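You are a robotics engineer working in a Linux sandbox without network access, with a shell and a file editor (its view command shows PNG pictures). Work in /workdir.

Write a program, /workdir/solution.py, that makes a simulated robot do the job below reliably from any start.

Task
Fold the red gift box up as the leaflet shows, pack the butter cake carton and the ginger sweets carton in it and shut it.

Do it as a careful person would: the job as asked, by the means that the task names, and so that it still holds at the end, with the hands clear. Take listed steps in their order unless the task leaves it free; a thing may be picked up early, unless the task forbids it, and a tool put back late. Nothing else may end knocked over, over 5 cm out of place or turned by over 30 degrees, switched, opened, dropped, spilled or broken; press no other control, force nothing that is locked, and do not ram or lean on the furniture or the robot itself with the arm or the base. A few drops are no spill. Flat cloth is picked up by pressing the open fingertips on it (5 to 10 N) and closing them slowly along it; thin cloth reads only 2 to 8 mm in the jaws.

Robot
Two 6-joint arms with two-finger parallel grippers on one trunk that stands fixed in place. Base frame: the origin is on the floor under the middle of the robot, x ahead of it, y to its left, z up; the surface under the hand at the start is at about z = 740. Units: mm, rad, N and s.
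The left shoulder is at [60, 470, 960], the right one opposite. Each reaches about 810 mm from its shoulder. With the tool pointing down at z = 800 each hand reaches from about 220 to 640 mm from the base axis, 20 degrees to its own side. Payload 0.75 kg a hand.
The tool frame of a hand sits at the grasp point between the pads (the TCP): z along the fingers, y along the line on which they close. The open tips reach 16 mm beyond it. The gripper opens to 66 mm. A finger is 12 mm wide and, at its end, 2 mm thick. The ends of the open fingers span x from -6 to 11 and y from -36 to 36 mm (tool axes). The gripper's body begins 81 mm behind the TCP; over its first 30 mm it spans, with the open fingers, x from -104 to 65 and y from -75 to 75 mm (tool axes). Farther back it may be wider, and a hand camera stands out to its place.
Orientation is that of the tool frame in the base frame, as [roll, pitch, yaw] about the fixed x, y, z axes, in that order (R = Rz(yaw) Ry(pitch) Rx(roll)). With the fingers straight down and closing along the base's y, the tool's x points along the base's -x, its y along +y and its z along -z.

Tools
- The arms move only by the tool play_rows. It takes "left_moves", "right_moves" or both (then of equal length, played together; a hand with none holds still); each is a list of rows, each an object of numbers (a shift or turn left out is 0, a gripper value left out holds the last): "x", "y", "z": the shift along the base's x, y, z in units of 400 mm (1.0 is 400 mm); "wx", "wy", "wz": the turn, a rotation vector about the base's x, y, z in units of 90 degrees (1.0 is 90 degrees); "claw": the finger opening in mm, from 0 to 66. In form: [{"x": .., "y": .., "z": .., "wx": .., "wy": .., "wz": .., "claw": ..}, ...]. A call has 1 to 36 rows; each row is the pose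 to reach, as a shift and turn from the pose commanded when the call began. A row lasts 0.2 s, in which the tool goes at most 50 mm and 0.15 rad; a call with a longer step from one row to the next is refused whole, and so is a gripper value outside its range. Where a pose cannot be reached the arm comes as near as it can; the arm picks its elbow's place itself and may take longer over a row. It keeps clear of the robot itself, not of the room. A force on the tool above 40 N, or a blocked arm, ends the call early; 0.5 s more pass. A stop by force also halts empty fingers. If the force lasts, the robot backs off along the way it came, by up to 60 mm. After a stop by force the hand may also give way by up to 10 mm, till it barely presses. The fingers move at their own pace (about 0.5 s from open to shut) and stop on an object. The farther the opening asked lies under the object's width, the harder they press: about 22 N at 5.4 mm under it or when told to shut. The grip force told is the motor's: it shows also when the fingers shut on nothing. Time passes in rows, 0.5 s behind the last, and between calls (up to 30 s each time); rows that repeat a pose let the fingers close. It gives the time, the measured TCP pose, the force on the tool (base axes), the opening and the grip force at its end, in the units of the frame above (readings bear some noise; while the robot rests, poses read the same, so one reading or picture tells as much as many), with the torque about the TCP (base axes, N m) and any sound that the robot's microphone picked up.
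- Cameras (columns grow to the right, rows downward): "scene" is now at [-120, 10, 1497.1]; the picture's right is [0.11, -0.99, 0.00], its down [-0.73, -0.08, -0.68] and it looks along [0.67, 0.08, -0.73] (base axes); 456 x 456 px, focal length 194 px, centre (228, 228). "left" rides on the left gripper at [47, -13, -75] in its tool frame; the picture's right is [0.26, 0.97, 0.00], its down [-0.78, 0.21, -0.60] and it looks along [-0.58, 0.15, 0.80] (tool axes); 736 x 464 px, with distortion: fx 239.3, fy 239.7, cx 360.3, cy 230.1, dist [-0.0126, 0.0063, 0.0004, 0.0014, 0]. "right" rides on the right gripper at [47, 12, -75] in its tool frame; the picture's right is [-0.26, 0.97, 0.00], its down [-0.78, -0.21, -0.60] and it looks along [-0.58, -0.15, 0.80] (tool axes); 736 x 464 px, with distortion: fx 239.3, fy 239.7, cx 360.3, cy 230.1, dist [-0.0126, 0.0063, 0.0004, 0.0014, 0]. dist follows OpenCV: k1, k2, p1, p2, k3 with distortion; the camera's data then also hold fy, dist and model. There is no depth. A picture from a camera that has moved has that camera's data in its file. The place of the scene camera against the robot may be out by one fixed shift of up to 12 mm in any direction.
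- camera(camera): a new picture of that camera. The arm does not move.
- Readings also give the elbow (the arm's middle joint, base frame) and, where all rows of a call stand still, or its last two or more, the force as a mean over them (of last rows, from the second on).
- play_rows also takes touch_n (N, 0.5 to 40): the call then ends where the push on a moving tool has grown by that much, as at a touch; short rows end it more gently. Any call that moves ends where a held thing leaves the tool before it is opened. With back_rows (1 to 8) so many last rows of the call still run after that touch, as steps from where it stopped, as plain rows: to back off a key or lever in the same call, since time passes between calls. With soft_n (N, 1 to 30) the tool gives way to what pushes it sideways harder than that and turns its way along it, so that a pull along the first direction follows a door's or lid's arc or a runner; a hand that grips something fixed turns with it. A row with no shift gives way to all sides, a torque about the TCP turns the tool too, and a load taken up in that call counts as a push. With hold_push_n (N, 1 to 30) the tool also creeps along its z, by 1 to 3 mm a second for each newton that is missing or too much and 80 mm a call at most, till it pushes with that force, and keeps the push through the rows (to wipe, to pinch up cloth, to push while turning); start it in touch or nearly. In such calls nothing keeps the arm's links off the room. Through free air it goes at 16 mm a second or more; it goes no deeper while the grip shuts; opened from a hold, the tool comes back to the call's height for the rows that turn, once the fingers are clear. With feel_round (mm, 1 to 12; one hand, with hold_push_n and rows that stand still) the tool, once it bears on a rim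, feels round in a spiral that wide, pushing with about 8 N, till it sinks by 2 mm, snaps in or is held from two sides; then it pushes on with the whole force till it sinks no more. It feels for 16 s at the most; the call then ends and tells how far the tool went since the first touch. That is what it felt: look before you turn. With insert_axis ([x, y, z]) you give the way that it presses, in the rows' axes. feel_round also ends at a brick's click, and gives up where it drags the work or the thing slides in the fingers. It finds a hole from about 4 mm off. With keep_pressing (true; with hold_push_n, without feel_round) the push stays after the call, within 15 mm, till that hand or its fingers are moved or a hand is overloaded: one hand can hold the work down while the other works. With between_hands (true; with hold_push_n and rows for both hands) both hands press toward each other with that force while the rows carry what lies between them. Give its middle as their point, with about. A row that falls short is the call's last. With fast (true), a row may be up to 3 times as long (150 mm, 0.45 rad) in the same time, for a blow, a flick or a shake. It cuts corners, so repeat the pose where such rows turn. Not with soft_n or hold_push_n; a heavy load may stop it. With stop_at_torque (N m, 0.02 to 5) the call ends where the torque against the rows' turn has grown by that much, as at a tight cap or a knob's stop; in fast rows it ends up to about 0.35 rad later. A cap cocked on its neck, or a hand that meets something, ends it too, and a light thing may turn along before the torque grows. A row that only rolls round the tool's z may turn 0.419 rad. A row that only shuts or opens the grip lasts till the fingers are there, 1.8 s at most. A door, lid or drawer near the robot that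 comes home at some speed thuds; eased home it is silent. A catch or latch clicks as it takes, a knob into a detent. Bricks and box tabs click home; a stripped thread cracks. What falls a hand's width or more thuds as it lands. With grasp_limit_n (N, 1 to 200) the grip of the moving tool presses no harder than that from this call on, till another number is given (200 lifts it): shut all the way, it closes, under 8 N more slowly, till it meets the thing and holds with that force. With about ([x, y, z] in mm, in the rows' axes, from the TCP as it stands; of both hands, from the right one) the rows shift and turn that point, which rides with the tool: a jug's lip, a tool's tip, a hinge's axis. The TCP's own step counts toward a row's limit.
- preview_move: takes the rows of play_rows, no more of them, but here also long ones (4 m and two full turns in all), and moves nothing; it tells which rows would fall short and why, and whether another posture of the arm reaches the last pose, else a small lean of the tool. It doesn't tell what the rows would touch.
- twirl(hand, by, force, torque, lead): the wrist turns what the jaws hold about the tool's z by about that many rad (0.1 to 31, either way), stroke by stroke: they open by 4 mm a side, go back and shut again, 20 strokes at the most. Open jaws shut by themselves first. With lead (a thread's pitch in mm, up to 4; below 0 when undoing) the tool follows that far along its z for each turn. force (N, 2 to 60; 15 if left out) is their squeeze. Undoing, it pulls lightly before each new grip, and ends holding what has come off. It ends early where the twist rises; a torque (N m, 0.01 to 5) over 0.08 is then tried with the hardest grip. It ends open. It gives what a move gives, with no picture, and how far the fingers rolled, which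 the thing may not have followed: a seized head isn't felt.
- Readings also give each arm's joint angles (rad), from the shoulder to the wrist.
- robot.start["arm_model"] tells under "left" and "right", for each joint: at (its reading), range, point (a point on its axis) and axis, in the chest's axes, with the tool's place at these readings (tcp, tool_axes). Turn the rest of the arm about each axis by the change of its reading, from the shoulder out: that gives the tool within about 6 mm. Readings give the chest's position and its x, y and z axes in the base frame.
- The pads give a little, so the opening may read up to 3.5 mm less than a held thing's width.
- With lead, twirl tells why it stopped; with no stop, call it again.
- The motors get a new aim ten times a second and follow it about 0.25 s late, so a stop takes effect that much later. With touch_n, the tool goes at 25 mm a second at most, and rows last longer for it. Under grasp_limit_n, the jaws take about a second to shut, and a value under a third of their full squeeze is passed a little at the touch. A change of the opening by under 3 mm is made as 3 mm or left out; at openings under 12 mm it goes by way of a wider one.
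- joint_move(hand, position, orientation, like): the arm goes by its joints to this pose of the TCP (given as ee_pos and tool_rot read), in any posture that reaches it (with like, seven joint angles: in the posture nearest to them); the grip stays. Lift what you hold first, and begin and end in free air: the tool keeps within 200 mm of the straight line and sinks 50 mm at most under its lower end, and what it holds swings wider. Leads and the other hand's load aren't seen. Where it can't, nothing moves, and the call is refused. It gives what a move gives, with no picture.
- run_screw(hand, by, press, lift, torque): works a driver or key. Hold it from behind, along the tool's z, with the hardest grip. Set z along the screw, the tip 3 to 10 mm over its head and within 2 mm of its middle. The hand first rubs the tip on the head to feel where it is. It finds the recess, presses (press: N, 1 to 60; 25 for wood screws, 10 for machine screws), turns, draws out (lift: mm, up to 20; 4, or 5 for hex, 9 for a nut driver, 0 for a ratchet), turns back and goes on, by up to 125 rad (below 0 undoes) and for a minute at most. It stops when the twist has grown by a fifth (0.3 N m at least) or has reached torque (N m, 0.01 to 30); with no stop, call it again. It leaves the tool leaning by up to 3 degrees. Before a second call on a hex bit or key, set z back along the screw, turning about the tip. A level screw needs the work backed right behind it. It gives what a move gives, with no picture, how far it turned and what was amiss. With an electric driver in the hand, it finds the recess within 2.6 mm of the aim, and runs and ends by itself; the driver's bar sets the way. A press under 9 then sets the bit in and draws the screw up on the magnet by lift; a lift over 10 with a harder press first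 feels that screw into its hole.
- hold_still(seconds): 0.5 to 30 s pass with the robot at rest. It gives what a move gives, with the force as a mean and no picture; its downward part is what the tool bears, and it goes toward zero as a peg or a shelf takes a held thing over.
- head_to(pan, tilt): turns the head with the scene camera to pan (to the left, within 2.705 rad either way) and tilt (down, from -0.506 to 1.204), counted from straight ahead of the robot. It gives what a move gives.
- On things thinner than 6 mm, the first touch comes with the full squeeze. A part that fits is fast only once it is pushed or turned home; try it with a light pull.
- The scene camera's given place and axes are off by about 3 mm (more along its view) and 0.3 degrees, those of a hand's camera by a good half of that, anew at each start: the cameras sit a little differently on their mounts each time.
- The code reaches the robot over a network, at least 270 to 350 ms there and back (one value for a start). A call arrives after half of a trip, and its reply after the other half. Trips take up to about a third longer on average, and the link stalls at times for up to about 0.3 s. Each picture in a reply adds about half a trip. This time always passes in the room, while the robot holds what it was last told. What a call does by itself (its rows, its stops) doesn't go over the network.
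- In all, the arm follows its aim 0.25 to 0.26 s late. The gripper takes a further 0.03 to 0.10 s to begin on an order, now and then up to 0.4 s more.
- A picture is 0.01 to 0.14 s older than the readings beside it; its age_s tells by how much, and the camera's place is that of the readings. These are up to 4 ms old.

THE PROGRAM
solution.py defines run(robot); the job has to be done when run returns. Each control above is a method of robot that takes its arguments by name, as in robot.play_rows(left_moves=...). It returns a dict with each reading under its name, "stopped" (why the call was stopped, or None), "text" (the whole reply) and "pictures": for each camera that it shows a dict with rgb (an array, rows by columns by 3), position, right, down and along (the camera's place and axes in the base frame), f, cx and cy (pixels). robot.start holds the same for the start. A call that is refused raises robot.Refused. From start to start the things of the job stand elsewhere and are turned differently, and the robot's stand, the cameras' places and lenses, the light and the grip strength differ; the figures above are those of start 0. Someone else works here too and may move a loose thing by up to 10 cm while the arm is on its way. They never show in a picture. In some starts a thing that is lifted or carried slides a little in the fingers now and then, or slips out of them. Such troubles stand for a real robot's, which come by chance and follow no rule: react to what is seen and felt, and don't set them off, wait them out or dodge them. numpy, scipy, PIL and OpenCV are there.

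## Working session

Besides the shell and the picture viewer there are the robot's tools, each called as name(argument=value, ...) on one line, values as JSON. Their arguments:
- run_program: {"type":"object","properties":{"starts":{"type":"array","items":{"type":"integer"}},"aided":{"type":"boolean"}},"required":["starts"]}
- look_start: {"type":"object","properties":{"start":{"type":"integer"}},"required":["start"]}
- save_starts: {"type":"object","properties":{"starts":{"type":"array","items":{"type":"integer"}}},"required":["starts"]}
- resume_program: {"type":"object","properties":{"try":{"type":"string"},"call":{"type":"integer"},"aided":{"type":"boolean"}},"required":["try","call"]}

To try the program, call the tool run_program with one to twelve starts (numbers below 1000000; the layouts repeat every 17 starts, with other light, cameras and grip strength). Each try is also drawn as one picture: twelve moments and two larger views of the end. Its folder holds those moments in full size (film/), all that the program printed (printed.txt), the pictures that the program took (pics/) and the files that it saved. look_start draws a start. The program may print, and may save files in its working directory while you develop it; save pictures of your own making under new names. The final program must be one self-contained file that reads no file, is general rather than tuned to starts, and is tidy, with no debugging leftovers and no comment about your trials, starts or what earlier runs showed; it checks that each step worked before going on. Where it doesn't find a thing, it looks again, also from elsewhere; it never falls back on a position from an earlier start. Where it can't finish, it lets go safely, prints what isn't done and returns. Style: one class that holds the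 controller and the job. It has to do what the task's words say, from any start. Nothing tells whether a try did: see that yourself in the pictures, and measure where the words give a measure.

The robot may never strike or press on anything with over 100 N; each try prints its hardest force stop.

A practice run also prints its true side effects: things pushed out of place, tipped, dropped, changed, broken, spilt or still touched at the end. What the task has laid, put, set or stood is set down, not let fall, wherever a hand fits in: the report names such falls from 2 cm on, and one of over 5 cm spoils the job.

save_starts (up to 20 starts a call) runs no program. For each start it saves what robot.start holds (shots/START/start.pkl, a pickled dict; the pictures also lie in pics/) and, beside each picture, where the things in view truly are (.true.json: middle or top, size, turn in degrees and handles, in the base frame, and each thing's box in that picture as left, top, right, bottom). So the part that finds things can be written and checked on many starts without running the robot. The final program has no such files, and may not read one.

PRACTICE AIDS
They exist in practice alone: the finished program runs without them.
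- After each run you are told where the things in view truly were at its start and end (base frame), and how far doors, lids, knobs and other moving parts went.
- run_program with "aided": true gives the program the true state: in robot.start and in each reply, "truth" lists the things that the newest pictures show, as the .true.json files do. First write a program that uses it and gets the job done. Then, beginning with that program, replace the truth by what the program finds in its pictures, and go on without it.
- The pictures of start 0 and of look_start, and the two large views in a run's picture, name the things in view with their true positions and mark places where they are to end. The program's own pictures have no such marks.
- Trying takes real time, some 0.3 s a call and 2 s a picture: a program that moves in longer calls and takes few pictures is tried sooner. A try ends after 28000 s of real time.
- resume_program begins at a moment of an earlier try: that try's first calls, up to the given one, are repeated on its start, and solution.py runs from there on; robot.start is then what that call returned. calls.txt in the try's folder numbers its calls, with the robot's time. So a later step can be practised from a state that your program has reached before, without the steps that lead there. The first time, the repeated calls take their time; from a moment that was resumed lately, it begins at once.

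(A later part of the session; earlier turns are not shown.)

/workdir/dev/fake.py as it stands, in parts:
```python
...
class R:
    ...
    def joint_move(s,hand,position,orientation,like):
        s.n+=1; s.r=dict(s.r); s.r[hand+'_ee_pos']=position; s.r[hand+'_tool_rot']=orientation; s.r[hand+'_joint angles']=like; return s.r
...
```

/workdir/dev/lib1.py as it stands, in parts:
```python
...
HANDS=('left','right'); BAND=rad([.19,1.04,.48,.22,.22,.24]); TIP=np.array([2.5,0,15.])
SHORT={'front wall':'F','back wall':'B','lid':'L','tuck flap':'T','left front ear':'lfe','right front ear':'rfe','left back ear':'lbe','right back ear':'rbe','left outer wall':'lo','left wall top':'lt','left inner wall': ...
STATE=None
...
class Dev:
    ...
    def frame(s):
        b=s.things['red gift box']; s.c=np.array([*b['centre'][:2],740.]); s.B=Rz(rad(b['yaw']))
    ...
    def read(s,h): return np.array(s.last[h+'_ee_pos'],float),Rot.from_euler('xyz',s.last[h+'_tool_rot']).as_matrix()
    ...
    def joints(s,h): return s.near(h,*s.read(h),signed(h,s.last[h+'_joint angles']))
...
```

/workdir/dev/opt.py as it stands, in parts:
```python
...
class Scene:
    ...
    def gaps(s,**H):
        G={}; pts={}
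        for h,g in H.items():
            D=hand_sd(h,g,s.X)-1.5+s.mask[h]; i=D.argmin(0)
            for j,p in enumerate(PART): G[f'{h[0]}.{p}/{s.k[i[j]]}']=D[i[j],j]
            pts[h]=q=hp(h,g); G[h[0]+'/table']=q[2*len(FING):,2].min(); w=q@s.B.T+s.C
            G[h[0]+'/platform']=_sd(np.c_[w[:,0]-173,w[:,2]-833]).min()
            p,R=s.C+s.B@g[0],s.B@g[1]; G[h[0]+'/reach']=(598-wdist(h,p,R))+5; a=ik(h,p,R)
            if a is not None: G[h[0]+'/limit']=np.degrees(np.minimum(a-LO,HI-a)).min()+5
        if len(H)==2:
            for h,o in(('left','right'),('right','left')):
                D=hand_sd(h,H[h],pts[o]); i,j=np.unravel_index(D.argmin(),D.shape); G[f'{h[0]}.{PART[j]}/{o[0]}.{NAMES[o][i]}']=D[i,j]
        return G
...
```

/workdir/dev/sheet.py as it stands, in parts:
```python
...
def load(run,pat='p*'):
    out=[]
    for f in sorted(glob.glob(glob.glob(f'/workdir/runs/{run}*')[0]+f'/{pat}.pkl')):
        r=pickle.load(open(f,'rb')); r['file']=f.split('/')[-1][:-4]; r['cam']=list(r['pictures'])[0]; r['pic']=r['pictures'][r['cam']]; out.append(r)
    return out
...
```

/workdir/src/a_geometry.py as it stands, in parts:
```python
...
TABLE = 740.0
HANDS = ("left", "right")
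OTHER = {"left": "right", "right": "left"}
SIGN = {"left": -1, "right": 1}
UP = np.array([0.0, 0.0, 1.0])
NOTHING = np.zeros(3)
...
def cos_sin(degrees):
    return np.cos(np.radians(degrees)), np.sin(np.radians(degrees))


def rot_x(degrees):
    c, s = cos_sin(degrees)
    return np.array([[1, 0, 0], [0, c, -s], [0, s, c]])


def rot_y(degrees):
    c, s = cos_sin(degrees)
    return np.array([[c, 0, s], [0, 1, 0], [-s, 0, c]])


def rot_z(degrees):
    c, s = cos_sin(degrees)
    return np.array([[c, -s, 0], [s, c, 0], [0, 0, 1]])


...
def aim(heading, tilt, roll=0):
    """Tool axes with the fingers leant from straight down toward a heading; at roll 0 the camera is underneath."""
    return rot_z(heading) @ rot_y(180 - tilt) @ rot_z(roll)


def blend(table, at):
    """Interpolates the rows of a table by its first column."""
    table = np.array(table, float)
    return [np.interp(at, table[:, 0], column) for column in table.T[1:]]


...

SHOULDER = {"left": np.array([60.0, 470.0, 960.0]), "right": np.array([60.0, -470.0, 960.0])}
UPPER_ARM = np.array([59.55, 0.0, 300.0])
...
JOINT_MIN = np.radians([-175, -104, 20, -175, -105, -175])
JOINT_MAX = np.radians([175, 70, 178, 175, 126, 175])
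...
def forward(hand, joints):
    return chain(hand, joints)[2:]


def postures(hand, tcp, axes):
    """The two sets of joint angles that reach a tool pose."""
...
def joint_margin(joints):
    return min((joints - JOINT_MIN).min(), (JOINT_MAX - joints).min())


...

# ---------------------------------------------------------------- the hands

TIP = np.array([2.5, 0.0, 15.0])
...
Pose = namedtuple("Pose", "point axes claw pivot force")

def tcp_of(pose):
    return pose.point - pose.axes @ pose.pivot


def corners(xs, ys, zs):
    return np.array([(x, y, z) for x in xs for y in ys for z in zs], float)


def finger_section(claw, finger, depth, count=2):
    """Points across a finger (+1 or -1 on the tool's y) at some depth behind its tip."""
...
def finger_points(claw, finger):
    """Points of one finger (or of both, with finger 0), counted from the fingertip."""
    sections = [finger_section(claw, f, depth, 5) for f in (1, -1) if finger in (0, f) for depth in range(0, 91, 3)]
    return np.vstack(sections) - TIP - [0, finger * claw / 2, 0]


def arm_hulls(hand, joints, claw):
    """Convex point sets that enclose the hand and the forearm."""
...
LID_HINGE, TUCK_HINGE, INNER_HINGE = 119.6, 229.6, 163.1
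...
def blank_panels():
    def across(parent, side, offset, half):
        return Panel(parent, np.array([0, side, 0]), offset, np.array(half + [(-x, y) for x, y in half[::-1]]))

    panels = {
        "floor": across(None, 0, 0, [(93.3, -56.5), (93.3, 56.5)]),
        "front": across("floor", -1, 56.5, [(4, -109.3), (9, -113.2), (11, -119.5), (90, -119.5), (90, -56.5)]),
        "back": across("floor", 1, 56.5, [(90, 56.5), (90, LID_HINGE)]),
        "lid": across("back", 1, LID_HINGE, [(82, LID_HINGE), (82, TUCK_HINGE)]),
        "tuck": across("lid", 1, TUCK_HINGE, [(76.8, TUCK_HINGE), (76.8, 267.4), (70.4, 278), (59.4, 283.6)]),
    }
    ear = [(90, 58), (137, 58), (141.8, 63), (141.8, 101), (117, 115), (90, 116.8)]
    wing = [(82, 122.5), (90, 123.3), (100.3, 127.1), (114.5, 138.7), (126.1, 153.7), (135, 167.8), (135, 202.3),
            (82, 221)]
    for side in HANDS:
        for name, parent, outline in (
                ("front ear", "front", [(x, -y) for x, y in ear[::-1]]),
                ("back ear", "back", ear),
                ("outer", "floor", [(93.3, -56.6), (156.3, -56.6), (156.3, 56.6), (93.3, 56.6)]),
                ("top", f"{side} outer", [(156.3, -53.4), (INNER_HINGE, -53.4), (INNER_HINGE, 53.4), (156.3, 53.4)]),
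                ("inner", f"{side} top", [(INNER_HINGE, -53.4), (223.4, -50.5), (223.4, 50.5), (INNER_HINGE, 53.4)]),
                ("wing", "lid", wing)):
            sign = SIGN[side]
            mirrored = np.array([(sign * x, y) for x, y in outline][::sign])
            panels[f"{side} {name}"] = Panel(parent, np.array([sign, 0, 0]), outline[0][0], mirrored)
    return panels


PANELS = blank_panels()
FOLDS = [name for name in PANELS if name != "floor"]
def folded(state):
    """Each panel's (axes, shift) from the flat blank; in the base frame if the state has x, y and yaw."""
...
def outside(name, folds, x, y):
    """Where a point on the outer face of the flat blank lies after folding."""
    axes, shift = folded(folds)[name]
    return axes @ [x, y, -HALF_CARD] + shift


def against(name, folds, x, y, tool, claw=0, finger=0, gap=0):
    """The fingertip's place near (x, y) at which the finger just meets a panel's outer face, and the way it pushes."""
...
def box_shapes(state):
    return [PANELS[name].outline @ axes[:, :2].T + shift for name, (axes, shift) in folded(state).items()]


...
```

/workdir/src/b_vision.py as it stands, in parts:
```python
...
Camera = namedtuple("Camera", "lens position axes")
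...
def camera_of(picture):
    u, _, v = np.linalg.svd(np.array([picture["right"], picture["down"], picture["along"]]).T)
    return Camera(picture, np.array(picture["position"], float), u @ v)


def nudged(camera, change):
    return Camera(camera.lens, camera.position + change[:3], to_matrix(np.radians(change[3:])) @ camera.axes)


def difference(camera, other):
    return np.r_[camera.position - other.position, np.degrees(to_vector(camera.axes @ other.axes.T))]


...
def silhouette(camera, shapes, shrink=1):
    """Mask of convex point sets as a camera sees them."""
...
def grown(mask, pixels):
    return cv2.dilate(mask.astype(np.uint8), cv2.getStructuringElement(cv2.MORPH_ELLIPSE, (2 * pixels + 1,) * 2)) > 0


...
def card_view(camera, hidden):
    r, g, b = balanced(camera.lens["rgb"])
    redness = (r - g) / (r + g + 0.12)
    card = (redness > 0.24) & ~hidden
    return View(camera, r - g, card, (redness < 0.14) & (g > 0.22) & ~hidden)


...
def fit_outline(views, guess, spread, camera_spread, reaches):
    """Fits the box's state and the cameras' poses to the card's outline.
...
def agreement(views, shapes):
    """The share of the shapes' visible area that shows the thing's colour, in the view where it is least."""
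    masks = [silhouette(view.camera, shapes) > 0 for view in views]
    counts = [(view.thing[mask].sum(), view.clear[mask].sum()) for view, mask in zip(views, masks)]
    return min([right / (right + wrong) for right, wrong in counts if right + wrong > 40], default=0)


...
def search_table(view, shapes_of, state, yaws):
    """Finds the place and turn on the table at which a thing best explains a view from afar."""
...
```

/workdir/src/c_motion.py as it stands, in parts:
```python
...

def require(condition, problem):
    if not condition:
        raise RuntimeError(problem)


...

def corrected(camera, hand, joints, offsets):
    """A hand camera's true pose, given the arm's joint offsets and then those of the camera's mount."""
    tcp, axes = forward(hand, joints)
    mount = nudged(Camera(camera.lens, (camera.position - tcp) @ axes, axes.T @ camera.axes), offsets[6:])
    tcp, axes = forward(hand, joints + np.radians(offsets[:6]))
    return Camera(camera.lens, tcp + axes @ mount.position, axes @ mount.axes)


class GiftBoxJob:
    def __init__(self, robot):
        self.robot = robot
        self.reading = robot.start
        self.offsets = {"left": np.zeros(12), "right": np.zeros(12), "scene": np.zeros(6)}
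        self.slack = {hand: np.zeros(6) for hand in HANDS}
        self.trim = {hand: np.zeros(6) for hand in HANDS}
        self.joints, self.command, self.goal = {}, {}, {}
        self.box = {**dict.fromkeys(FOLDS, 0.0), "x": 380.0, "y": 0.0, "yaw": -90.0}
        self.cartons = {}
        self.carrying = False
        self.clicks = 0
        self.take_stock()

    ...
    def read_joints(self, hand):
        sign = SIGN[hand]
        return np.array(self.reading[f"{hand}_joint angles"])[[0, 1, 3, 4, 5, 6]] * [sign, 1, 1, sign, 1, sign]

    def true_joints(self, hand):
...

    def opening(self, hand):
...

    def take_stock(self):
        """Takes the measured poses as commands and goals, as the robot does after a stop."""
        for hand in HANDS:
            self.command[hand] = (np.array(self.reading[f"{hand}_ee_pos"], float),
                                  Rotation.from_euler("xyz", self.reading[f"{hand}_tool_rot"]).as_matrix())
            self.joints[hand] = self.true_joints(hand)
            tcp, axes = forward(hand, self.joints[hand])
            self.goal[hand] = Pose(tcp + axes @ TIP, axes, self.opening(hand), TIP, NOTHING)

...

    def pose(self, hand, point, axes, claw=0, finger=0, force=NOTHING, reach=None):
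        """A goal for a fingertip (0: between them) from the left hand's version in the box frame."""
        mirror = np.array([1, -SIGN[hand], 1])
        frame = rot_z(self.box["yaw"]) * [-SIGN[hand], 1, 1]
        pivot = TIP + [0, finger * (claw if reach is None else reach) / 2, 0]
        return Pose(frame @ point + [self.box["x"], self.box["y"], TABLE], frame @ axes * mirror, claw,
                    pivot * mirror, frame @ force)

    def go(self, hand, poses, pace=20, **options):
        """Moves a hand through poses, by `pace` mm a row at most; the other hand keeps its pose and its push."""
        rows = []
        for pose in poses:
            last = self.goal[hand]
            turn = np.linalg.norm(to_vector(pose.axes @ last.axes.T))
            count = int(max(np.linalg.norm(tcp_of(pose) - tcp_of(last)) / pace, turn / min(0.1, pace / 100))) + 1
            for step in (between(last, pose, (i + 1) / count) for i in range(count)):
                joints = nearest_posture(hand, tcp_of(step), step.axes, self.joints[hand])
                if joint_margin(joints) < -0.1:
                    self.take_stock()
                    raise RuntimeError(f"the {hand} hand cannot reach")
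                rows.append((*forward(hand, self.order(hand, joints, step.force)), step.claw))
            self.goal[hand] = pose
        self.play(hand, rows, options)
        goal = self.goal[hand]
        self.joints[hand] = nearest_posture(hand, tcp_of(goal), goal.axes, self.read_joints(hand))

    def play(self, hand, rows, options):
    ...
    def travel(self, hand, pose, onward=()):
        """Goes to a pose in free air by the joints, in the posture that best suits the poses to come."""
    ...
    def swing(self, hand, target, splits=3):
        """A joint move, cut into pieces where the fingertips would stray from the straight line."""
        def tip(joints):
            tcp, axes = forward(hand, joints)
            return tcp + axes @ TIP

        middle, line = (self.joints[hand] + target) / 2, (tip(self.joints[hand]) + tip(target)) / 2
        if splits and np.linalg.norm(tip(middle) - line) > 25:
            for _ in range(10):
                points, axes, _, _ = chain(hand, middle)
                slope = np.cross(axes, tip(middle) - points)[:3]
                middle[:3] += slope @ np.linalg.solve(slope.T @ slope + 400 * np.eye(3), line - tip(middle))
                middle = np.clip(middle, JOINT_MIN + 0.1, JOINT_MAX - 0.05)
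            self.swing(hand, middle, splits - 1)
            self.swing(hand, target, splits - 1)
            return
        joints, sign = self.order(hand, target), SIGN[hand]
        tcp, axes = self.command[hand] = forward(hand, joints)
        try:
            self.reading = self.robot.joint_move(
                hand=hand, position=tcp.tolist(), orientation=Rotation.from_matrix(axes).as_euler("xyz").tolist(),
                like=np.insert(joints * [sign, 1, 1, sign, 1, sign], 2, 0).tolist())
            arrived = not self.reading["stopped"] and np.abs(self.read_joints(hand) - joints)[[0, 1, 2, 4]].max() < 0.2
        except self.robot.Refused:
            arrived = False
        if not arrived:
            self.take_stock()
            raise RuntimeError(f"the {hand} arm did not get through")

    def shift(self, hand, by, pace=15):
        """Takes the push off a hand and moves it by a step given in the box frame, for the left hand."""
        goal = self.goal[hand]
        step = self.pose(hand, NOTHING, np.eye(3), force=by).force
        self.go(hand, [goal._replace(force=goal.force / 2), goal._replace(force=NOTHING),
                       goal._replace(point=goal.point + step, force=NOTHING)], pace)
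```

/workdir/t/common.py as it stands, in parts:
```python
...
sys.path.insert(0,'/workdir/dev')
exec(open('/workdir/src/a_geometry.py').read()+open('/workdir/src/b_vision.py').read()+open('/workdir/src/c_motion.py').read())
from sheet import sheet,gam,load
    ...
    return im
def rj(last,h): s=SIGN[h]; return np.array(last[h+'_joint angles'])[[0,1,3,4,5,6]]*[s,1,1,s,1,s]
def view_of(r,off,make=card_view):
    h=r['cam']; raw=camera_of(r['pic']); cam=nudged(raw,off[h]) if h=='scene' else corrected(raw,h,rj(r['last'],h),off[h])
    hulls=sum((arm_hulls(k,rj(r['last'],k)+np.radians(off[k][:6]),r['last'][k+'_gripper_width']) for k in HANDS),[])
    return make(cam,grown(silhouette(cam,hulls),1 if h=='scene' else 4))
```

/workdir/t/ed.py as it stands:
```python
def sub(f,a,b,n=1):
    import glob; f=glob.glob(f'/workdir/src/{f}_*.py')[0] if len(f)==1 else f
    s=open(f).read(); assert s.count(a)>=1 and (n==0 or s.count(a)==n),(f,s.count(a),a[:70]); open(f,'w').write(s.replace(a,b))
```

View /tmp/a.png

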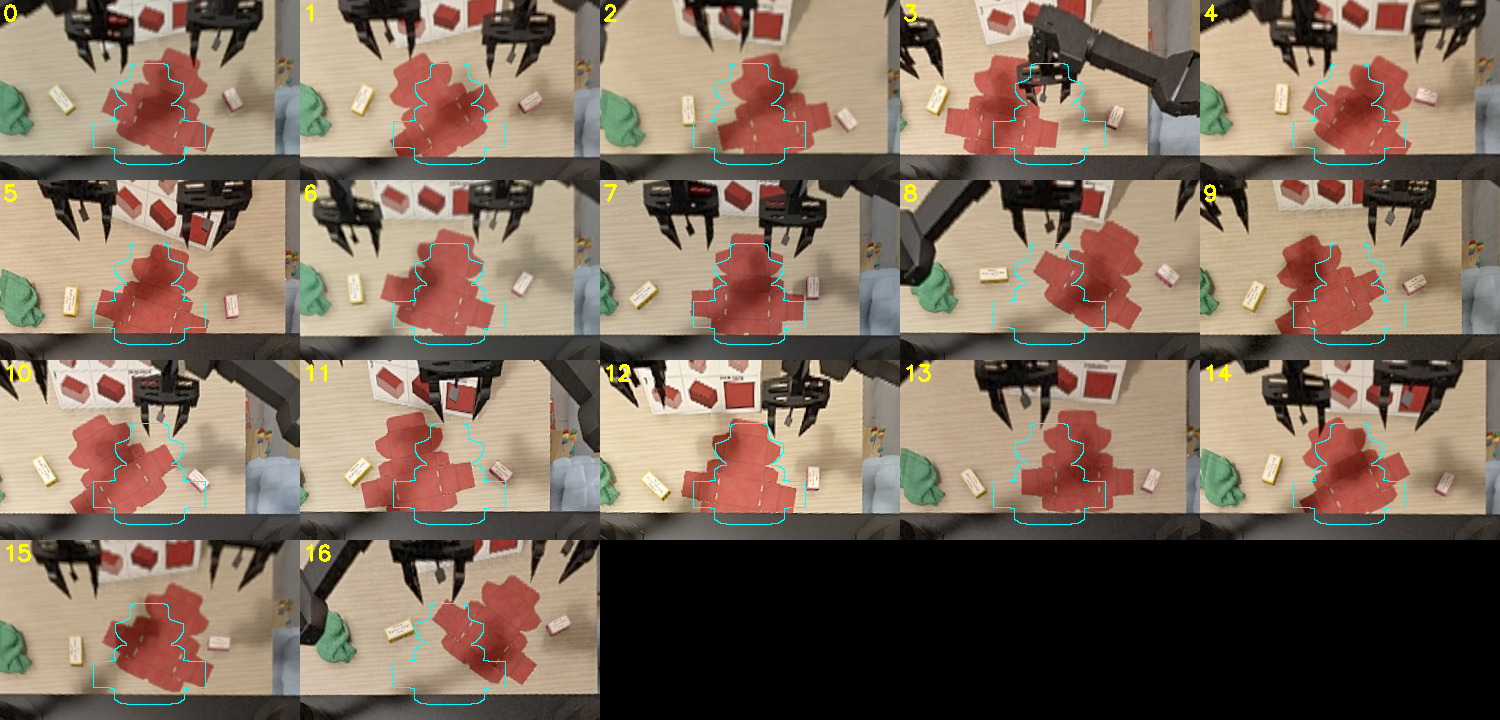

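```bash
cd /workdir/t; python3 - <<'E'
from ed import sub
sub('a','[(93.3, -56.6), (156.3, -56.6), (156.3, 56.6), (93.3, 56.6)]','[(93.3, -57.5), (156.3, -57.5), (156.3, 57.5), (93.3, 57.5)]')
sub('a','''def tcp_of(pose):''','''def hand_pose(frame, hand, point, axes, claw=0, finger=0, force=NOTHING, reach=None):
    """A goal for a fingertip (0: between them) from the left hand's version in a frame on the table."""
    mirror = np.array([1, -SIGN[hand], 1])
    turn = rot_z(frame["yaw"]) * [-SIGN[hand], 1, 1]
    pivot = TIP + [0, finger * (claw if reach is None else reach) / 2, 0]
    return Pose(turn @ point + [frame["x"], frame["y"], TABLE], turn @ axes * mirror, claw, pivot * mirror,
                turn @ force)


def tcp_of(pose):''')
sub('a','''# ---------------------------------------------------------------- the hands
''','''# ---------------------------------------------------------------- the hands
''')
sub('a','''SHOULDER = {''','''PLATFORM = corners((0, 173), (-600, 600), (760, 833))
SHOULDER = {''')
sub('a','''def corners(xs, ys, zs):
    return np.array([(x, y, z) for x in xs for y in ys for z in zs], float)


''','')
sub('a','''def blend(table, at):''','''def corners(xs, ys, zs):
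    return np.array([(x, y, z) for x in xs for y in ys for z in zs], float)


def blend(table, at):''')
s=open('/workdir/src/c_motion.py').read()
a=s.index('    def pose(self'); b=s.index('    def go(self')
s=s[:a]+'''    def poser(self, hand):
        return partial(hand_pose, self.box, hand)

'''+s[b:]
a=s.index('def corrected('); b=s.index('class GiftBoxJob')
s=s[:a]+s[b:]
s=s.replace('step = self.pose(hand, NOTHING, np.eye(3), force=by).force','step = hand_pose(self.box, hand, NOTHING, np.eye(3), force=by).force')
s=s.replace('''        tcp, axes = self.command[hand] = forward(hand, joints)
        try:
            self.reading = self.robot.joint_move(
                hand=hand, position=tcp.tolist(), orientation=Rotation.from_matrix(axes).as_euler("xyz").tolist(),
                like=np.insert(joints * [sign, 1, 1, sign, 1, sign], 2, 0).tolist())
            arrived = not self.reading["stopped"] and np.abs(self.read_joints(hand) - joints)[[0, 1, 2, 4]].max() < 0.2
        except self.robot.Refused:
            arrived = False
        if not arrived:
''','''        tcp, axes = forward(hand, joints)
        try:
            self.reading = self.robot.joint_move(
                hand=hand, position=tcp.tolist(), orientation=Rotation.from_matrix(axes).as_euler("xyz").tolist(),
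                like=np.insert(joints * [sign, 1, 1, sign, 1, sign], 2, 0).tolist())
            self.command[hand] = tcp, axes
        except self.robot.Refused:
            start = self.read_joints(hand)
            way = np.linspace(start, joints, int(np.abs(joints - start).max() / 0.08) + 2)
            self.play(hand, [(*forward(hand, step), self.goal[hand].claw) for step in way], {})
        if self.reading["stopped"] or np.abs(self.read_joints(hand) - joints)[[0, 1, 2, 4]].max() > 0.2:
''')
s=s.replace('''        self.box = {**dict.fromkeys(FOLDS, 0.0), "x": 380.0, "y": 0.0, "yaw": -90.0}
''','''        self.duty = dict.fromkeys(HANDS)
        self.box = {**dict.fromkeys(FOLDS, 0.0), **WORK_PLACE}
''')
s=s.replace('''def require(condition''','''WORK_PLACE = {"x": 365.0, "y": 0.0, "yaw": -90.0}
FAR_PLACE = {**WORK_PLACE, "x": 382.0}  # leaves room for a hand between the front wall and the robot


def require(condition''')
open('/workdir/src/c_motion.py','w').write(s)

open('/workdir/src/b_vision.py','a').write('''# ---------------------------------------------------------------- calibration

# How far off the readings may be: an arm's six joints, then its camera's shift and turn; the scene camera's alone.
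ARM_SPREAD = np.repeat([2, 2, 1.8, 0.17], 3)
SCENE_SPREAD = np.repeat([8, 0.4], 3)

# A camera's pose as the robot tells it and as the flat blank shows it.
Sighting = namedtuple("Sighting", "name joints told seen weight")


def corrected(camera, name, joints, offsets):
    """A camera's true pose, given the offsets of its arm's joints and of its mount."""
    if name not in HANDS:
        return nudged(camera, offsets)
    tcp, axes = forward(name, joints[name])
    mount = nudged(Camera(camera.lens, (camera.position - tcp) @ axes, axes.T @ camera.axes), offsets[6:])
    tcp, axes = forward(name, joints[name] + np.radians(offsets[:6]))
    return Camera(camera.lens, tcp + axes @ mount.position, axes @ mount.axes)


def fit_offsets(sightings, blank):
    """The offsets and the blank's true place that explain the sightings, and the largest miss that is left."""
    spread = np.r_[ARM_SPREAD, ARM_SPREAD, SCENE_SPREAD, 30, 30, 5]
    middle = np.array([blank["x"], blank["y"], TABLE])

    def offsets_of(values):
        return dict(zip((*HANDS, "scene"), np.split(values, [12, 24, 30])))

    def misses(values):
        offsets, shift, turn = offsets_of(values), np.r_[values[30:32], 0], rot_z(values[32])
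        return np.concatenate([values / spread] + [
            s.weight @ difference(corrected(s.told, s.name, s.joints, offsets[s.name]),
                                  Camera(None, turn @ (s.seen.position - middle) + middle + shift, turn @ s.seen.axes))
            for s in sightings])

    fit = least_squares(misses, np.zeros(len(spread)), x_scale=spread, loss="soft_l1", f_scale=2, ftol=1e-4)
    place = {key: blank[key] + change for key, change in zip(("x", "y", "yaw"), fit.x[30:])}
    return offsets_of(fit.x), place, np.abs(fit.fun).max()


''')
E
cat > /workdir/src/d_seeing.py <<'E'

    # ------------------------------------------------------------ seeing

    def snapshot(self, name):
        """A new picture's camera, and the pixels that the robot itself hides."""
        told = camera_of(self.robot.camera(camera=name)["pictures"][name])
        camera = corrected(told, name, {hand: self.read_joints(hand) for hand in HANDS}, self.offsets[name])
        hulls = [hull for hand in HANDS for hull in arm_hulls(hand, self.true_joints(hand), self.opening(hand))]
        if name in HANDS:
            return camera, grown(silhouette(camera, hulls), 4)
        return camera, grown(silhouette(camera, hulls + [PLATFORM]), 1)

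    def find_blank(self):
        for pan in (0, 0.4, -0.4):
            self.robot.head_to(pan=pan, tilt=1.0)
            view = card_view(*self.snapshot("scene"))
            guess = search_table(view, box_shapes, self.box, range(-270, 90, 6))
            blank = fit_outline([view], guess, {"x": 20, "y": 20, "yaw": 10}, (0.1, 0.01), (12, 9, 6, 6))[0]
            if agreement([view], box_shapes(blank)) > 0.9:
                return blank
        raise RuntimeError("the flat box is not in sight")

    def sight(self, name, blank):
        """Locates a camera by the flat blank's outline; gives no sighting if too little of it fits."""
        view = card_view(*self.snapshot(name))
        _, (seen,), information = fit_outline([view], blank, {}, (20, 3), (36, 24, 16, 10, 6, 4, 3, 3))
        if agreement([view._replace(camera=seen)], box_shapes(blank)) < 0.93:
            return []
        noise = np.linalg.inv(information) + np.diag(np.repeat([0.3, 0.05], 3)) ** 2
        return [Sighting(name, {hand: self.read_joints(hand) for hand in HANDS}, camera_of(seen.lens), seen,
                         np.linalg.cholesky(np.linalg.inv(noise)).T)]

    def calibrate(self):
        """Learns where the hands and cameras truly are by viewing the flat blank from several sides."""
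        for _ in range(3):
            self.rest(*HANDS)
            blank = self.find_blank()
            sightings = self.sight("scene", blank)
            for hand in HANDS:
                sightings += self.sight(hand, blank)
                for point, angles in SURVEY:
                    self.travel(hand, hand_pose(FAR_PLACE, hand, point, aim(*angles), 66))
                    sightings += self.sight(hand, blank)
                self.rest(hand)
            offsets, place, miss = fit_offsets(sightings + self.sight("scene", blank), blank)
            if len(sightings) > 2 * len(SURVEY) and miss < 8:
                self.offsets = offsets
                self.box.update(place)
                return
        raise RuntimeError("the views of the flat box do not agree")
E
cat > /workdir/src/e_job.py <<'E'

    # ------------------------------------------------------------ holding the box

    def rest(self, *hands):
        """Lets go of the box and takes the hands to where their cameras overlook it."""
        for hand in hands:
            if self.duty[hand]:
                self.shift(hand, (TABLE + 115 - self.goal[hand].point[2]) * UP)
                self.duty[hand] = None
            if not self.resting(hand):
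                self.travel(hand, LOOKOUT[hand])

    def resting(self, hand):
        return self.goal[hand] is LOOKOUT[hand]

    def pin(self, hand, spot, place):
        """Pins the card to the table with both fingertips, and slides the box to its place if it is off."""
        x, y, tilt, claw = spot

        def at(height, push=0):
            return hand_pose(self.box, hand, [x, y, 3 + height], aim(73, tilt, 180), claw, force=-push * UP)

        if self.duty[hand] != spot:
            self.rest(*HANDS)
            self.travel(hand, at(115), [at(0)])
            self.look()
            self.duty[hand] = spot
            self.go(hand, [at(115), at(14)])
            self.go(hand, [at(2)] + [at(0, push) for push in (3, 7, 10, 13)], 8)
            self.look()
        if apart(self.box, place) > 10:
            self.slide(hand, place)
            self.look()

    def slide(self, hand, place):
        """Moves a hand that holds the box so that the box comes to a place on the table."""
        goal, turn = self.goal[hand], rot_z(place["yaw"] - self.box["yaw"])
        point = turn @ (goal.point - [self.box["x"], self.box["y"], 0]) + [place["x"], place["y"], 0]
        self.box.update(place)
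        self.go(hand, [goal._replace(point=point, axes=turn @ goal.axes)], 6)

    # ------------------------------------------------------------ folding the tray

    def flick(self, hand, name, edge, firm):
        """Presses a fingertip against a panel's cut edge and lifts it until it stays off the table."""
        pose, panel = self.poser(hand), name.replace(hand, "left")
        outward = PANELS[panel].outward
        tool = aim(90 * abs(outward[1]), 14, -90)
        start = max(self.box[name], 0)
        depth = outside(panel, {panel: start}, *edge)[2]

        def at(angle, inward=0, upward=0, shift=NOTHING):
            axes = folded({panel: angle})[panel][0]
            return pose(outside(panel, {panel: angle}, *edge) + depth * tool[:, 2] + shift, tool, 66, 1,
                        axes @ (upward * UP - inward * outward))

        self.travel(hand, at(start, shift=9 * outward + 115 * UP), [at(start)])
        self.go(hand, [at(start, shift=9 * outward + 12 * UP)])
        self.go(hand, [at(start, 0, -1, 7 * outward), at(start, 0.3 * firm, -1), at(start, 0.6 * firm)], 4)
        self.go(hand, [at(start + rise, firm * min(1, 0.6 + rise / 75), firm * min(0.22, rise / 80))
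                       for rise in (5, 10, 15, 20, 30, 40, 50, 60)], 6)
        self.shift(hand, 25 * outward + 25 * UP)
        self.shift(hand, 40 * UP)

    def fold_back_wall(self):
        """Takes the back wall by its ear, folds it well past upright and bends the lid out of the way."""
        left, right = self.poser("left"), self.poser("right")

        def scoop(x, z):
            return left([x, 96, z], rot_y(48) @ aim(-27, 90, -90), 40, 1)

        def grip(back, claw=0):
            ear, = blend([(0, 48), (90, 0), (146, -25)], back)
            axes, shift = folded({"back": back, "left back ear": ear})["left back ear"]
            return left(axes @ [-110, 96, 0] + shift, axes @ aim(-27, 90, -90), claw)

        def on_lid(lid, x=-30):
            axes, shift = folded({"back": 85, "lid": lid})["lid"]
            return right(axes @ [x, 215, 4] + shift, aim(35, 70))

        self.travel("left", scoop(-170, 110), [grip(back) for back in range(0, 147, 20)])
        self.go("left", [scoop(-158, 25)])
        self.go("left", [scoop(-152, 9), scoop(-128, 9), grip(0, 16)], 6)
        self.go("left", [grip(0)] * 4, grasp_limit_n=200)
        self.rest("right")
        self.go("left", [grip(back) for back in range(10, 81, 10)], 8)
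        self.slide("left", FAR_PLACE)
        self.go("left", [grip(back) for back in (90, 100, 110, 120, 130, 140, 148)], 7)
        self.go("left", [grip(back) for back in (130, 115, 100, 85)], 10)
        self.travel("right", on_lid(25, -120))
        self.go("right", [on_lid(20), on_lid(0), on_lid(-15), on_lid(-30)], 12)
        self.go("right", [on_lid(15), on_lid(15, -150)])
        self.rest("right")
        self.go("left", [grip(78)] + [grip(78, 30)] * 3, 10)
        self.shift("left", [-80, 0, 70])

    def fold_front_wall(self):
        pose = self.poser("left")

        def at(angle, depth=14, push=0, inward=0, shift=NOTHING):
            heading, tilt = blend([(50, 90, 14), (110, 40, 25)], angle)
            claw, = blend([(80, 66), (120, 30)], angle)
            _, along, normal = rot_x(-angle).T
            way_in = aim(90, 14)[:, 2] if angle < 76 else along
            force = inward * along + push * normal
            return pose(outside("front", {"front": angle}, -40, -119.5) + depth * way_in + shift,
                        aim(heading, tilt, heading - 180), claw, 1, force + [0.4 * force[1], 0, 0])

        start = self.box["front"]
        strokes = [(start + 8, 15, 1.5, 2), (45, 15, 2.5, 1.5), (60, 15, 3, 1), (75, 14, 3.5), (90, 13, 4), (105, 12, 5),
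                   (120, 11, 6), (135, 10, 7), (142, 10, 9), (148, 10, 11)]
        self.travel("left", at(start, shift=[0, -10, 110]), [at(start), at(90), at(148)])
        self.go("left", [at(start, shift=[0, -10, 0])], 15)
        self.go("left", [at(start, 15, 0, 1)] + [at(*stroke) for stroke in strokes if stroke[0] >= start + 8], 6)
        self.go("left", [at(135, push=3), at(115), at(90), at(70)], 9)
        self.shift("left", 65 * UP)

    def fold_ear(self, hand, wall):
        """Folds an ear in against its wall, so that it springs back to about a right angle."""
        pose, panel = self.poser(hand), f"left {wall} ear"

        def at(angle, gap=0, push=0, shift=NOTHING):
            tool = aim(*blend(EAR_AIMS[wall], angle))
            point, way = against(panel, {wall: self.box[wall], panel: angle}, -130, 74 * PANELS[wall].outward[1], tool,
                                 gap=gap)
            return pose(point + shift, tool, force=push * way)

        self.travel(hand, at(0, 10, shift=[-45, -30 if wall == "back" else 0, 60]), [at(0), at(90), at(168)])
        self.go(hand, [at(-10, 10, shift=[-40, 0, 10]), at(-10, 8)])
        self.go(hand, [at(angle, push=1 + angle / 90) for angle in (0, 20, 40, 60, 75, 90, 110, 130, 150, 160, 168)], 9)
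        self.go(hand, [at(angle) for angle in (150, 130, 110, 90)] + [at(80, 5), at(80, 5, shift=[-60, 0, 60])], 14)

    def raise_side(self, hand):
        """Reaches under a side flap and folds the outer wall up."""
        pose = self.poser(hand)

        def at(outer, bend, radius, tilt=45, push=0, shift=NOTHING):
            folds = {"left outer": outer, "left top": 0.2 * bend, "left inner": 0.8 * bend}
            return pose(outside("left inner", folds, -INNER_HINGE - radius, -25) + shift, aim(0, tilt, -90), 66, 1,
                        push * rot_y(outer + bend)[:, 2])

        self.travel(hand, at(0, 0, 75, shift=80 * UP), [at(0, 0, 48), at(90, 34, 12, 65)])
        self.go(hand, [at(0, 0, 75, shift=30 * UP), at(0, 0, 68, shift=9 * UP)], 12)
        self.go(hand, [at(0, 0, 48, shift=9 * UP), at(3, 25, 40), at(20, 32, 25, 45, 1), at(45, 34, 18, 50, 2),
                       at(60, 34, 16, 55, 2), at(75, 34, 14, 60, 2), at(90, 34, 12, 65, 2)], 8)
        self.go(hand, [at(75, 30, 14, 60), at(45, 25, 18, 55), at(45, 25, 18, 55, shift=[-70, 0, 10])], 14)

    def press_ears(self, hand):
        """Presses down on the ears of one side, which pulls the front and back walls upright."""
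        pose = self.poser(hand)

        def at(height, claw, push=0):
            return pose([-90, 0, height], aim(0, 15), claw, force=-push * UP)

        self.travel(hand, at(125, 66), [at(50, 66)])
        self.look()
        self.duty[hand] = "ears"
        self.go(hand, [at(125, 66), at(74, 66)])
        self.go(hand, [at(66, 66, 3), at(63, 60, 4), at(59, 48, 5), at(56, 36, 6), at(53, 26, 8), at(51, 16, 10)], 3)

    def press_ridge(self, hand, y=-15, claw=56):
        """Holds the box down by the top of a locked side wall."""
        pose = self.poser(hand)

        def at(x, height, tilt=70, push=0):
            return pose([x, y, height], aim(0, tilt), claw, force=-push * UP)

        self.travel(hand, at(-120, 120, 60), [at(-78, 70)])
        self.look()
        self.duty[hand] = "ridge"
        self.go(hand, [at(-120, 120, 60), at(-78, 85)])
        self.go(hand, [at(-78, 72, push=4)] + [at(-78, 70, push=13)] * 2, 4)

    def lock_side(self, hand):
        """Rolls the inner wall over the ears and rocks it until its tabs click into the floor."""
        pose = self.poser(hand)

        def behind(outer, top, inner, radius=10, tilt=62, push=0, shift=NOTHING):
            folds = {"left outer": outer, "left top": top, "left inner": inner}
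            point, way = against("left inner", folds, -INNER_HINGE - radius, 0, aim(0, tilt), 40)
            return pose(point + shift, aim(0, tilt), 40, force=push * way)

        def iron(x, z, push, inward, tilt):
            return pose([x, 0, z], aim(0, tilt), 40, force=[inward, 0, -push])

        def astride(x, z, tilt, push=0, claw=None, reach=None):
            claw = (x + 95.5) / cos_sin(tilt)[0] if claw is None else claw
            lean, = blend([(15, 12), (48, 0)], tilt)
            return pose([x, -20, z], rot_x(lean) @ aim(0, tilt, -90), claw, -1, -push * UP, reach)

        self.travel(hand, pose([-230, 0, 130], aim(0, 50), 40), [iron(-76, 80, 0, 0, 77), astride(-74, 24, -20)])
        self.go(hand, [behind(45, 3, 22, shift=[-45, 0, 25]), behind(45, 3, 22, shift=[-22, 0, 0])])
        self.go(hand, [behind(45, 3, 22), behind(75, 8, 26, 12, 70, 2), behind(90, 12, 30, 14, 77, 4)], 10)
        self.go(hand, [iron(-76, 80, 6, 2, 77), iron(-74, 74, 12, 1, 77), iron(-73, 68, 16, 1, 62)], 4)
        self.go(hand, [iron(-73, 65, 17, 1, 55), iron(-74, 62, 17, 1, 47), iron(-76, 60, 17, 1, 40)], 4)
        self.go(hand, [iron(-76, 62, 10, 0, 40), iron(-76, 72, 3, 0, 45), iron(-85, 92, 0, 0, 55),
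                       iron(-135, 92, 0, 0, 60), pose([-165, 0, 90], aim(0, 55, -30), 40),
                       astride(-150, 80, 50, claw=45)], 14)
        self.go(hand, [astride(-125, 78, 50, claw=45), astride(-100, 85, 50, claw=45), astride(-75, 80, 48, 1, 38),
                       astride(-66, 66, 28, 4)], 6)
        self.go(hand, [astride(-65, 56, 22, 6), astride(-66, 48, 15, 7), astride(-70, 42, 8, 7),
                       astride(-74, 32, 0, 4, 24), astride(-74, 24, -20, 2, 35)], 4)
        self.go(hand, [astride(-78, 24, -20, 4, 0, 28)] * 3, 5)
        clicks = self.clicks
        for _ in range(3):
            self.go(hand, [astride(-85, 24, -20, 2, 24), astride(-85, 24, 3, 2, 14)], 4)
            if self.clicks > clicks:
                break
            self.go(hand, [astride(-85, 24, 3, 4, 0, 10)] * 3, 5)
            self.go(hand, [astride(-85, 24, -6, 10, 0, 12), astride(-85, 24, -16, 12, 0, 18)], 3)
        self.go(hand, [astride(-82, 24, -3, 2, 24)] * 2 + [astride(-75, 24, 0, 0, 30), astride(-75, 110, 0, 0, 30)], 10)
E
python3 - <<'E'
import sys; sys.path.insert(0,'/workdir/t')
from ed import sub
sub('c','''

def require(condition''','''LOOKOUT = {hand: hand_pose(FAR_PLACE, hand, [-290, 0, 190], aim(0, 40), 66) for hand in HANDS}
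SURVEY = (([-60, 60, 110], (-30, 0, 15)), ([-20, -100, 140], (90, 40, 0)), ([-20, 60, 140], (105, 70, -105)),
          ([-20, -20, 190], (-30, 70, -180)), ([-300, -80, 190], (15, 70, -120)))

# Where a hand pins the card: x, y, tilt and finger opening.
ON_MIDDLE, ON_BACK_WALL = (0, 10, 3, 56), (-45, 80, 3, 56)
ON_REAR_FLOOR, BETWEEN_EARS = (-52, 26, 3, 56), (-38, 5, 7, 46)

# The hand's heading, tilt and roll as an ear's fold goes on.
EAR_AIMS = {"back": [(0, -5, 50, -15), (90, 10, 52, -10), (170, 28, 53, -5)],
            "front": [(0, 15, 42, -10), (90, 0, 34, -20), (170, -25, 30, -35)]}


def apart(a, b):
    """How far two places on the table differ; a degree of turn counts as 3 mm."""
    return np.linalg.norm([a["x"] - b["x"], a["y"] - b["y"], 3 * (a["yaw"] - b["yaw"])])


def require(condition''')
E
```

```text
(no output)
```

```bash
cd /workdir/t; cat > fake.py <<'E'
import sys,glob,pickle
exec(''.join(open(f).read() for f in sorted(glob.glob('/workdir/src/[a-y]_*.py'))))
from scipy.spatial import ConvexHull
np.set_printoptions(suppress=True,linewidth=200,precision=0)
NAMES=['f+','f-','rail','body','cam','d405']
@lru_cache(None)
def parts(hand,c):
    s=SIGN[hand]
    P=[finger_points(c,f)+TIP+[0,f*c/2,0] for f in(1,-1)]+[corners((-35,25),(-73,73),(-100,-75)),corners((-35,30),(-32,32),(-230,-100)),corners((25,66),(12*s-16,12*s+16),(-100,-68)),corners((-110,-35),(-21,21),(-140,-95))]
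    out=[]
    for p in P:
        H=ConvexHull(p); v=p[H.vertices]
        if len(p)==8: q=np.array([a+(b-a)*t for a in v for b in v for t in np.linspace(0,.5,6)]); q=np.unique(q.round(1),axis=0)
        else: q=p[::7]
        out.append((np.unique(H.equations.round(4),axis=0),np.vstack([q,v])))
    return out
def panel_points(state):
    P=[];N=[]
    for n,(A,s) in folded(state).items():
        o=PANELS[n].outline; g=np.array([(x,y) for x in np.linspace(o[:,0].min()+.1,o[:,0].max()-.1,11) for y in np.linspace(o[:,1].min()+.1,o[:,1].max()-.1,11) if cv2.pointPolygonTest(o.astype(np.float32),(x,y),False)>=0])
        P.append(g@A[:,:2].T+s); N+=[n]*len(g)
    return np.vstack(P),N
class Stub:
    Refused=KeyError
    def __init__(s): s.start=pickle.load(open('/workdir/shots/7/start.pkl','rb')); s.r={**s.start,'text':'','stopped':None}; s.t=0
    def put(s,h,q):
        g=SIGN[h]; p,R=forward(h,q); s.r[h+'_joint angles']=np.insert(q*[g,1,1,g,1,g],2,0); s.r[h+'_ee_pos']=p; s.r[h+'_tool_rot']=Rotation.from_matrix(R).as_euler('xyz')
    def play_rows(s,**k):
        for h in HANDS:
            if h+'_moves' in k: s.put(h,s.job.joints[h]); s.r[h+'_gripper_width']=k[h+'_moves'][-1]['claw']; s.t+=.2*len(k[h+'_moves'])+.9
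        return s.r
    def joint_move(s,hand,**k): s.put(hand,s.job.joints[hand]); s.t+=2.5; return s.r
    def __getattr__(s,n): return lambda **k:s.r
class Fake(GiftBoxJob):
    def __init__(s): r=Stub(); super().__init__(r); r.job=s; s.rep={}; s.key=None; s.swinging=False; s.claw=None; s.seen=set()
    def look(s,*a,**k): pass
    def sight(s,*a): return []
    def note(s,k,d,lim):
        if d<lim: s.rep[k]=min(s.rep.get(k,999),int(round(d)))
    def check(s,h,q):
        o=OTHER[h]; p,R=forward(h,q); po,Ro=forward(o,s.joints[o]); c=s.claw if s.claw is not None else s.goal[h].claw
        if s.key!=tuple(s.box.values()): s.key=tuple(s.box.values()); s.pp=panel_points(s.box)
        s.note('margin%d'%(1+np.minimum(q-JOINT_MIN,JOINT_MAX-q).argmin()),np.degrees(joint_margin(q)),5)
        if not s.swinging: s.note('sing',abs(np.degrees(q[4])),8)
        B=(s.pp[0]-p)@R; O=[((x@Ro.T+po)-p)@R for _,x in parts(o,int(round(s.goal[o].claw/6)*6))]
        for n,(E,x) in zip(NAMES,parts(h,int(round(c/6)*6))):
            w=x@R.T+p; s.note(n+'/platform',np.hypot(np.maximum(w[:,0]-173,0),np.maximum(w[:,2]-833,0)).min(),10); s.note(n+'/leaflet',555-w[:,0].max(),0)
            if n[0]!='f' or s.swinging:
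                s.note(n+'/table',w[:,2].min()-740,8); d=(B@E[:,:3].T+E[:,3]).max(1); s.note(n+'/'+s.pp[1][d.argmin()],d.min(),12 if s.swinging else 3)
            if np.linalg.norm(p-po)<400:
                for m,y in zip(NAMES,O): s.note(n+'/'+m,(y@E[:,:3].T+E[:,3]).max(1).min(),12 if s.swinging else 6)
    def order(s,h,q,force=NOTHING):
        if s.swinging:
            for x in np.linspace(s.joints[h],q,8): s.check(h,x)
        else: s.claw=sys._getframe(1).f_locals['step'].claw; s.check(h,q); s.claw=None
        return super().order(h,q,force)
    def flush(s,h,w):
        f=sys._getframe(2)
        while f.f_code.co_name in('shift','rest','slide'): w+=' '+f.f_code.co_name; f=f.f_back
        if s.rep: print(f.f_code.co_name,'+%d'%(f.f_lineno-f.f_code.co_firstlineno),h[0],w,' '.join(f'{k}={v}' for k,v in s.rep.items()))
        s.rep={}
    def go(s,h,poses,pace=20,**o):
        try: super().go(h,poses,pace,**o)
        finally: s.flush(h,'go')
    def travel(s,h,pose,onward=()):
        s.swinging=True; g=s.go; s.go=lambda *a:None; b=s.joints[h][4]<0; super().travel(h,pose,onward); del s.go; s.swinging=False
        if s.joints[h][4]<0 and not b: s.rep['flipped']=1
        s.flush(h,'travel')
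E
cat > f1.py <<'E'
from fake import *
j=Fake(); j.rest(*HANDS); U=lambda **k:j.box.update({n.replace('_',' '):v for n,v in k.items()})
for h in HANDS:
    for p,a in SURVEY: j.travel(h,hand_pose(FAR_PLACE,h,p,aim(*a),66))
    j.rest(h)
N={**WORK_PLACE,'x':295}; j.box.update(N)
j.pin('right',ON_BACK_WALL,N); j.flick('left','left back ear',(-141.8,80),6); j.rest('left'); U(left_back_ear=20)
j.fold_back_wall(); U(back=70,lid=-10,left_back_ear=0); j.rest('left')
j.pin('right',ON_REAR_FLOOR,FAR_PLACE); j.flick('left','front',(-40,-119.5),10); U(front=20); j.rest('left'); j.fold_front_wall(); U(front=70); j.rest('left')
for h,spot in(('left',ON_REAR_FLOOR),('right',BETWEEN_EARS)):
    j.pin(OTHER[h],spot,WORK_PLACE)
    for w in('back','front'): j.fold_ear(h,w); j.box[f'{h} {w} ear']=88; j.rest(h)
for h in HANDS[::-1]:
    j.pin(OTHER[h],BETWEEN_EARS,WORK_PLACE); j.flick(h,h+' inner',(-223.4,0),10); j.box[h+' inner']=22; j.rest(h); j.raise_side(h); j.box[h+' outer']=45; j.rest(h)
j.rest(*HANDS); j.press_ears('right'); U(front=88,back=88); j.lock_side('left'); U(left_outer=90,left_top=90,left_inner=90); j.rest(*HANDS)
j.press_ridge('left'); j.lock_side('right'); U(right_outer=90,right_top=90,right_inner=90); j.rest(*HANDS)
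print(j.robot.t)
E
python3 f1.py 2>&1 | cut -c1-200
```

```text
<module> +3 l travel flipped=1
<module> +3 r travel flipped=1
fold_back_wall +16 l travel d405/leaflet=-7 margin6=2 flipped=1
fold_back_wall +17 l go margin6=4 d405/leaflet=-7
fold_back_wall +18 l go d405/leaflet=-7
fold_back_wall +19 l go d405/leaflet=-7
fold_back_wall +21 l go d405/leaflet=-3
fold_back_wall +25 r travel flipped=1
<module> +8 l travel rest flipped=1
pin +16 r go slide cam/lid=0
fold_ear +11 l go rail/platform=0
fold_ear +12 l go rail/platform=0
fold_ear +11 r go rail/platform=0
fold_ear +12 r go rail/platform=0
lock_side +20 l go rail/left inner=-10 cam/left inner=1
lock_side +21 l go rail/left inner=-10 cam/left inner=-12 rail/left wing=1
lock_side +22 l go rail/left wing=1 cam/left inner=-9
lock_side +27 l go rail/left inner=3
lock_side +32 l go rail/left inner=1
lock_side +35 l go rail/left inner=1
lock_side +36 l go rail/left inner=3
lock_side +32 l go rail/left inner=1
lock_side +35 l go rail/left inner=1
lock_side +36 l go rail/left inner=3
lock_side +32 l go rail/left inner=1
lock_side +35 l go rail/left inner=1
lock_side +36 l go rail/left inner=3
<module> +14 r go shift rest rail/right wing=1
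lock_side +20 r go rail/right inner=-10 cam/right inner=1
lock_side +21 r go rail/right inner=-10 cam/right inner=-12 rail/right wing=1
lock_side +22 r go rail/right wing=1 cam/right inner=-9
lock_side +27 r go rail/right inner=3
lock_side +32 r go rail/right inner=1
lock_side +35 r go rail/right inner=1
lock_side +36 r go rail/right inner=3
lock_side +32 r go rail/right inner=1
lock_side +35 r go rail/right inner=1
lock_side +36 r go rail/right inner=3
lock_side +32 r go rail/right inner=1
lock_side +35 r go rail/right inner=1
lock_side +36 r go rail/right inner=3
593.4999999999999
```

```bash
cd /workdir/t; python3 - <<'E'
from fake import *
def grip(back,psi,x,e=None):
    ear,=blend([(0,48),(90,0),(146,-25)],back); ear=ear if e is None else e
    axes,shift=folded({"back":back,"left back ear":ear})["left back ear"]
    return hand_pose({**WORK_PLACE,'x':x},'left',axes@[-110,96,0]+shift,axes@aim(psi,90,-90),0)
for psi in(-27,-15):
  for b,x in((0,295),(20,295),(40,295),(60,295),(80,295),(80,382),(100,382),(120,382),(148,382)):
    g=grip(b,psi,x); print(psi,b,x,*[np.degrees(q) for q in postures('left',tcp_of(g),g.axes)])
print(np.degrees(postures('left',tcp_of(LOOKOUT['left']),LOOKOUT['left'].axes)))
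E
```

```text
-27 0 295 [-29.  51.  81. -53.  68.  12.] [ -29.   51.   81.  127.  -68. -168.]
-27 20 295 [-29.  42.  99. -67.  53.  43.] [ -29.   42.   99.  113.  -53. -137.]
-27 40 295 [-30.  38. 110. -87.  48.  81.] [-30.  38. 110.  93. -48. -99.]
-27 60 295 [ -30.   37.  117. -101.   50.  116.] [-30.  37. 117.  79. -50. -64.]
-27 80 295 [ -30.   38.  120. -108.   54.  145.] [-30.  38. 120.  72. -54. -35.]
-27 80 382 [-24.  45. 102. -93.  54. 130.] [-24.  45. 102.  87. -54. -50.]
-27 100 382 [-25.  44. 105. -96.  54. 155.] [-25.  44. 105.  84. -54. -25.]
-27 120 382 [-27.  41. 109. -99.  50. 179.] [-27.  41. 109.  81. -50.  -1.]
-27 148 382 [ -32.   38.  116. -115.   41. -140.] [-32.  38. 116.  65. -41.  40.]
-15 0 295 [-30.  44.  94. -60.  53.  18.] [ -30.   44.   94.  120.  -53. -162.]
-15 20 295 [-31.  38. 110. -87.  43.  60.] [ -31.   38.  110.   93.  -43. -120.]
-15 40 295 [ -31.   38.  119. -111.   49.  103.] [-31.  38. 119.  69. -49. -77.]
-15 60 295 [ -30.   42.  122. -119.   60.  134.] [-30.  42. 122.  61. -60. -46.]
-15 80 295 [ -28.   45.  121. -116.   67.  156.] [-28.  45. 121.  64. -67. -24.]
-15 80 382 [ -22.   50.  103. -105.   65.  142.] [-22.  50. 103.  75. -65. -38.]
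-15 100 382 [ -22.   50.  102. -101.   67.  162.] [-22.  50. 102.  79. -67. -18.]
-15 120 382 [ -23.   48.  103.  -97.   64. -179.] [-23.  48. 103.  83. -64.   1.]
-15 148 382 [ -27.   43.  109.  -99.   52. -150.] [-27.  43. 109.  81. -52.  30.]
[[ -8.   2. 120. -47.  61. 107.]
 [ -8.   2. 120. 133. -61. -73.]]
```

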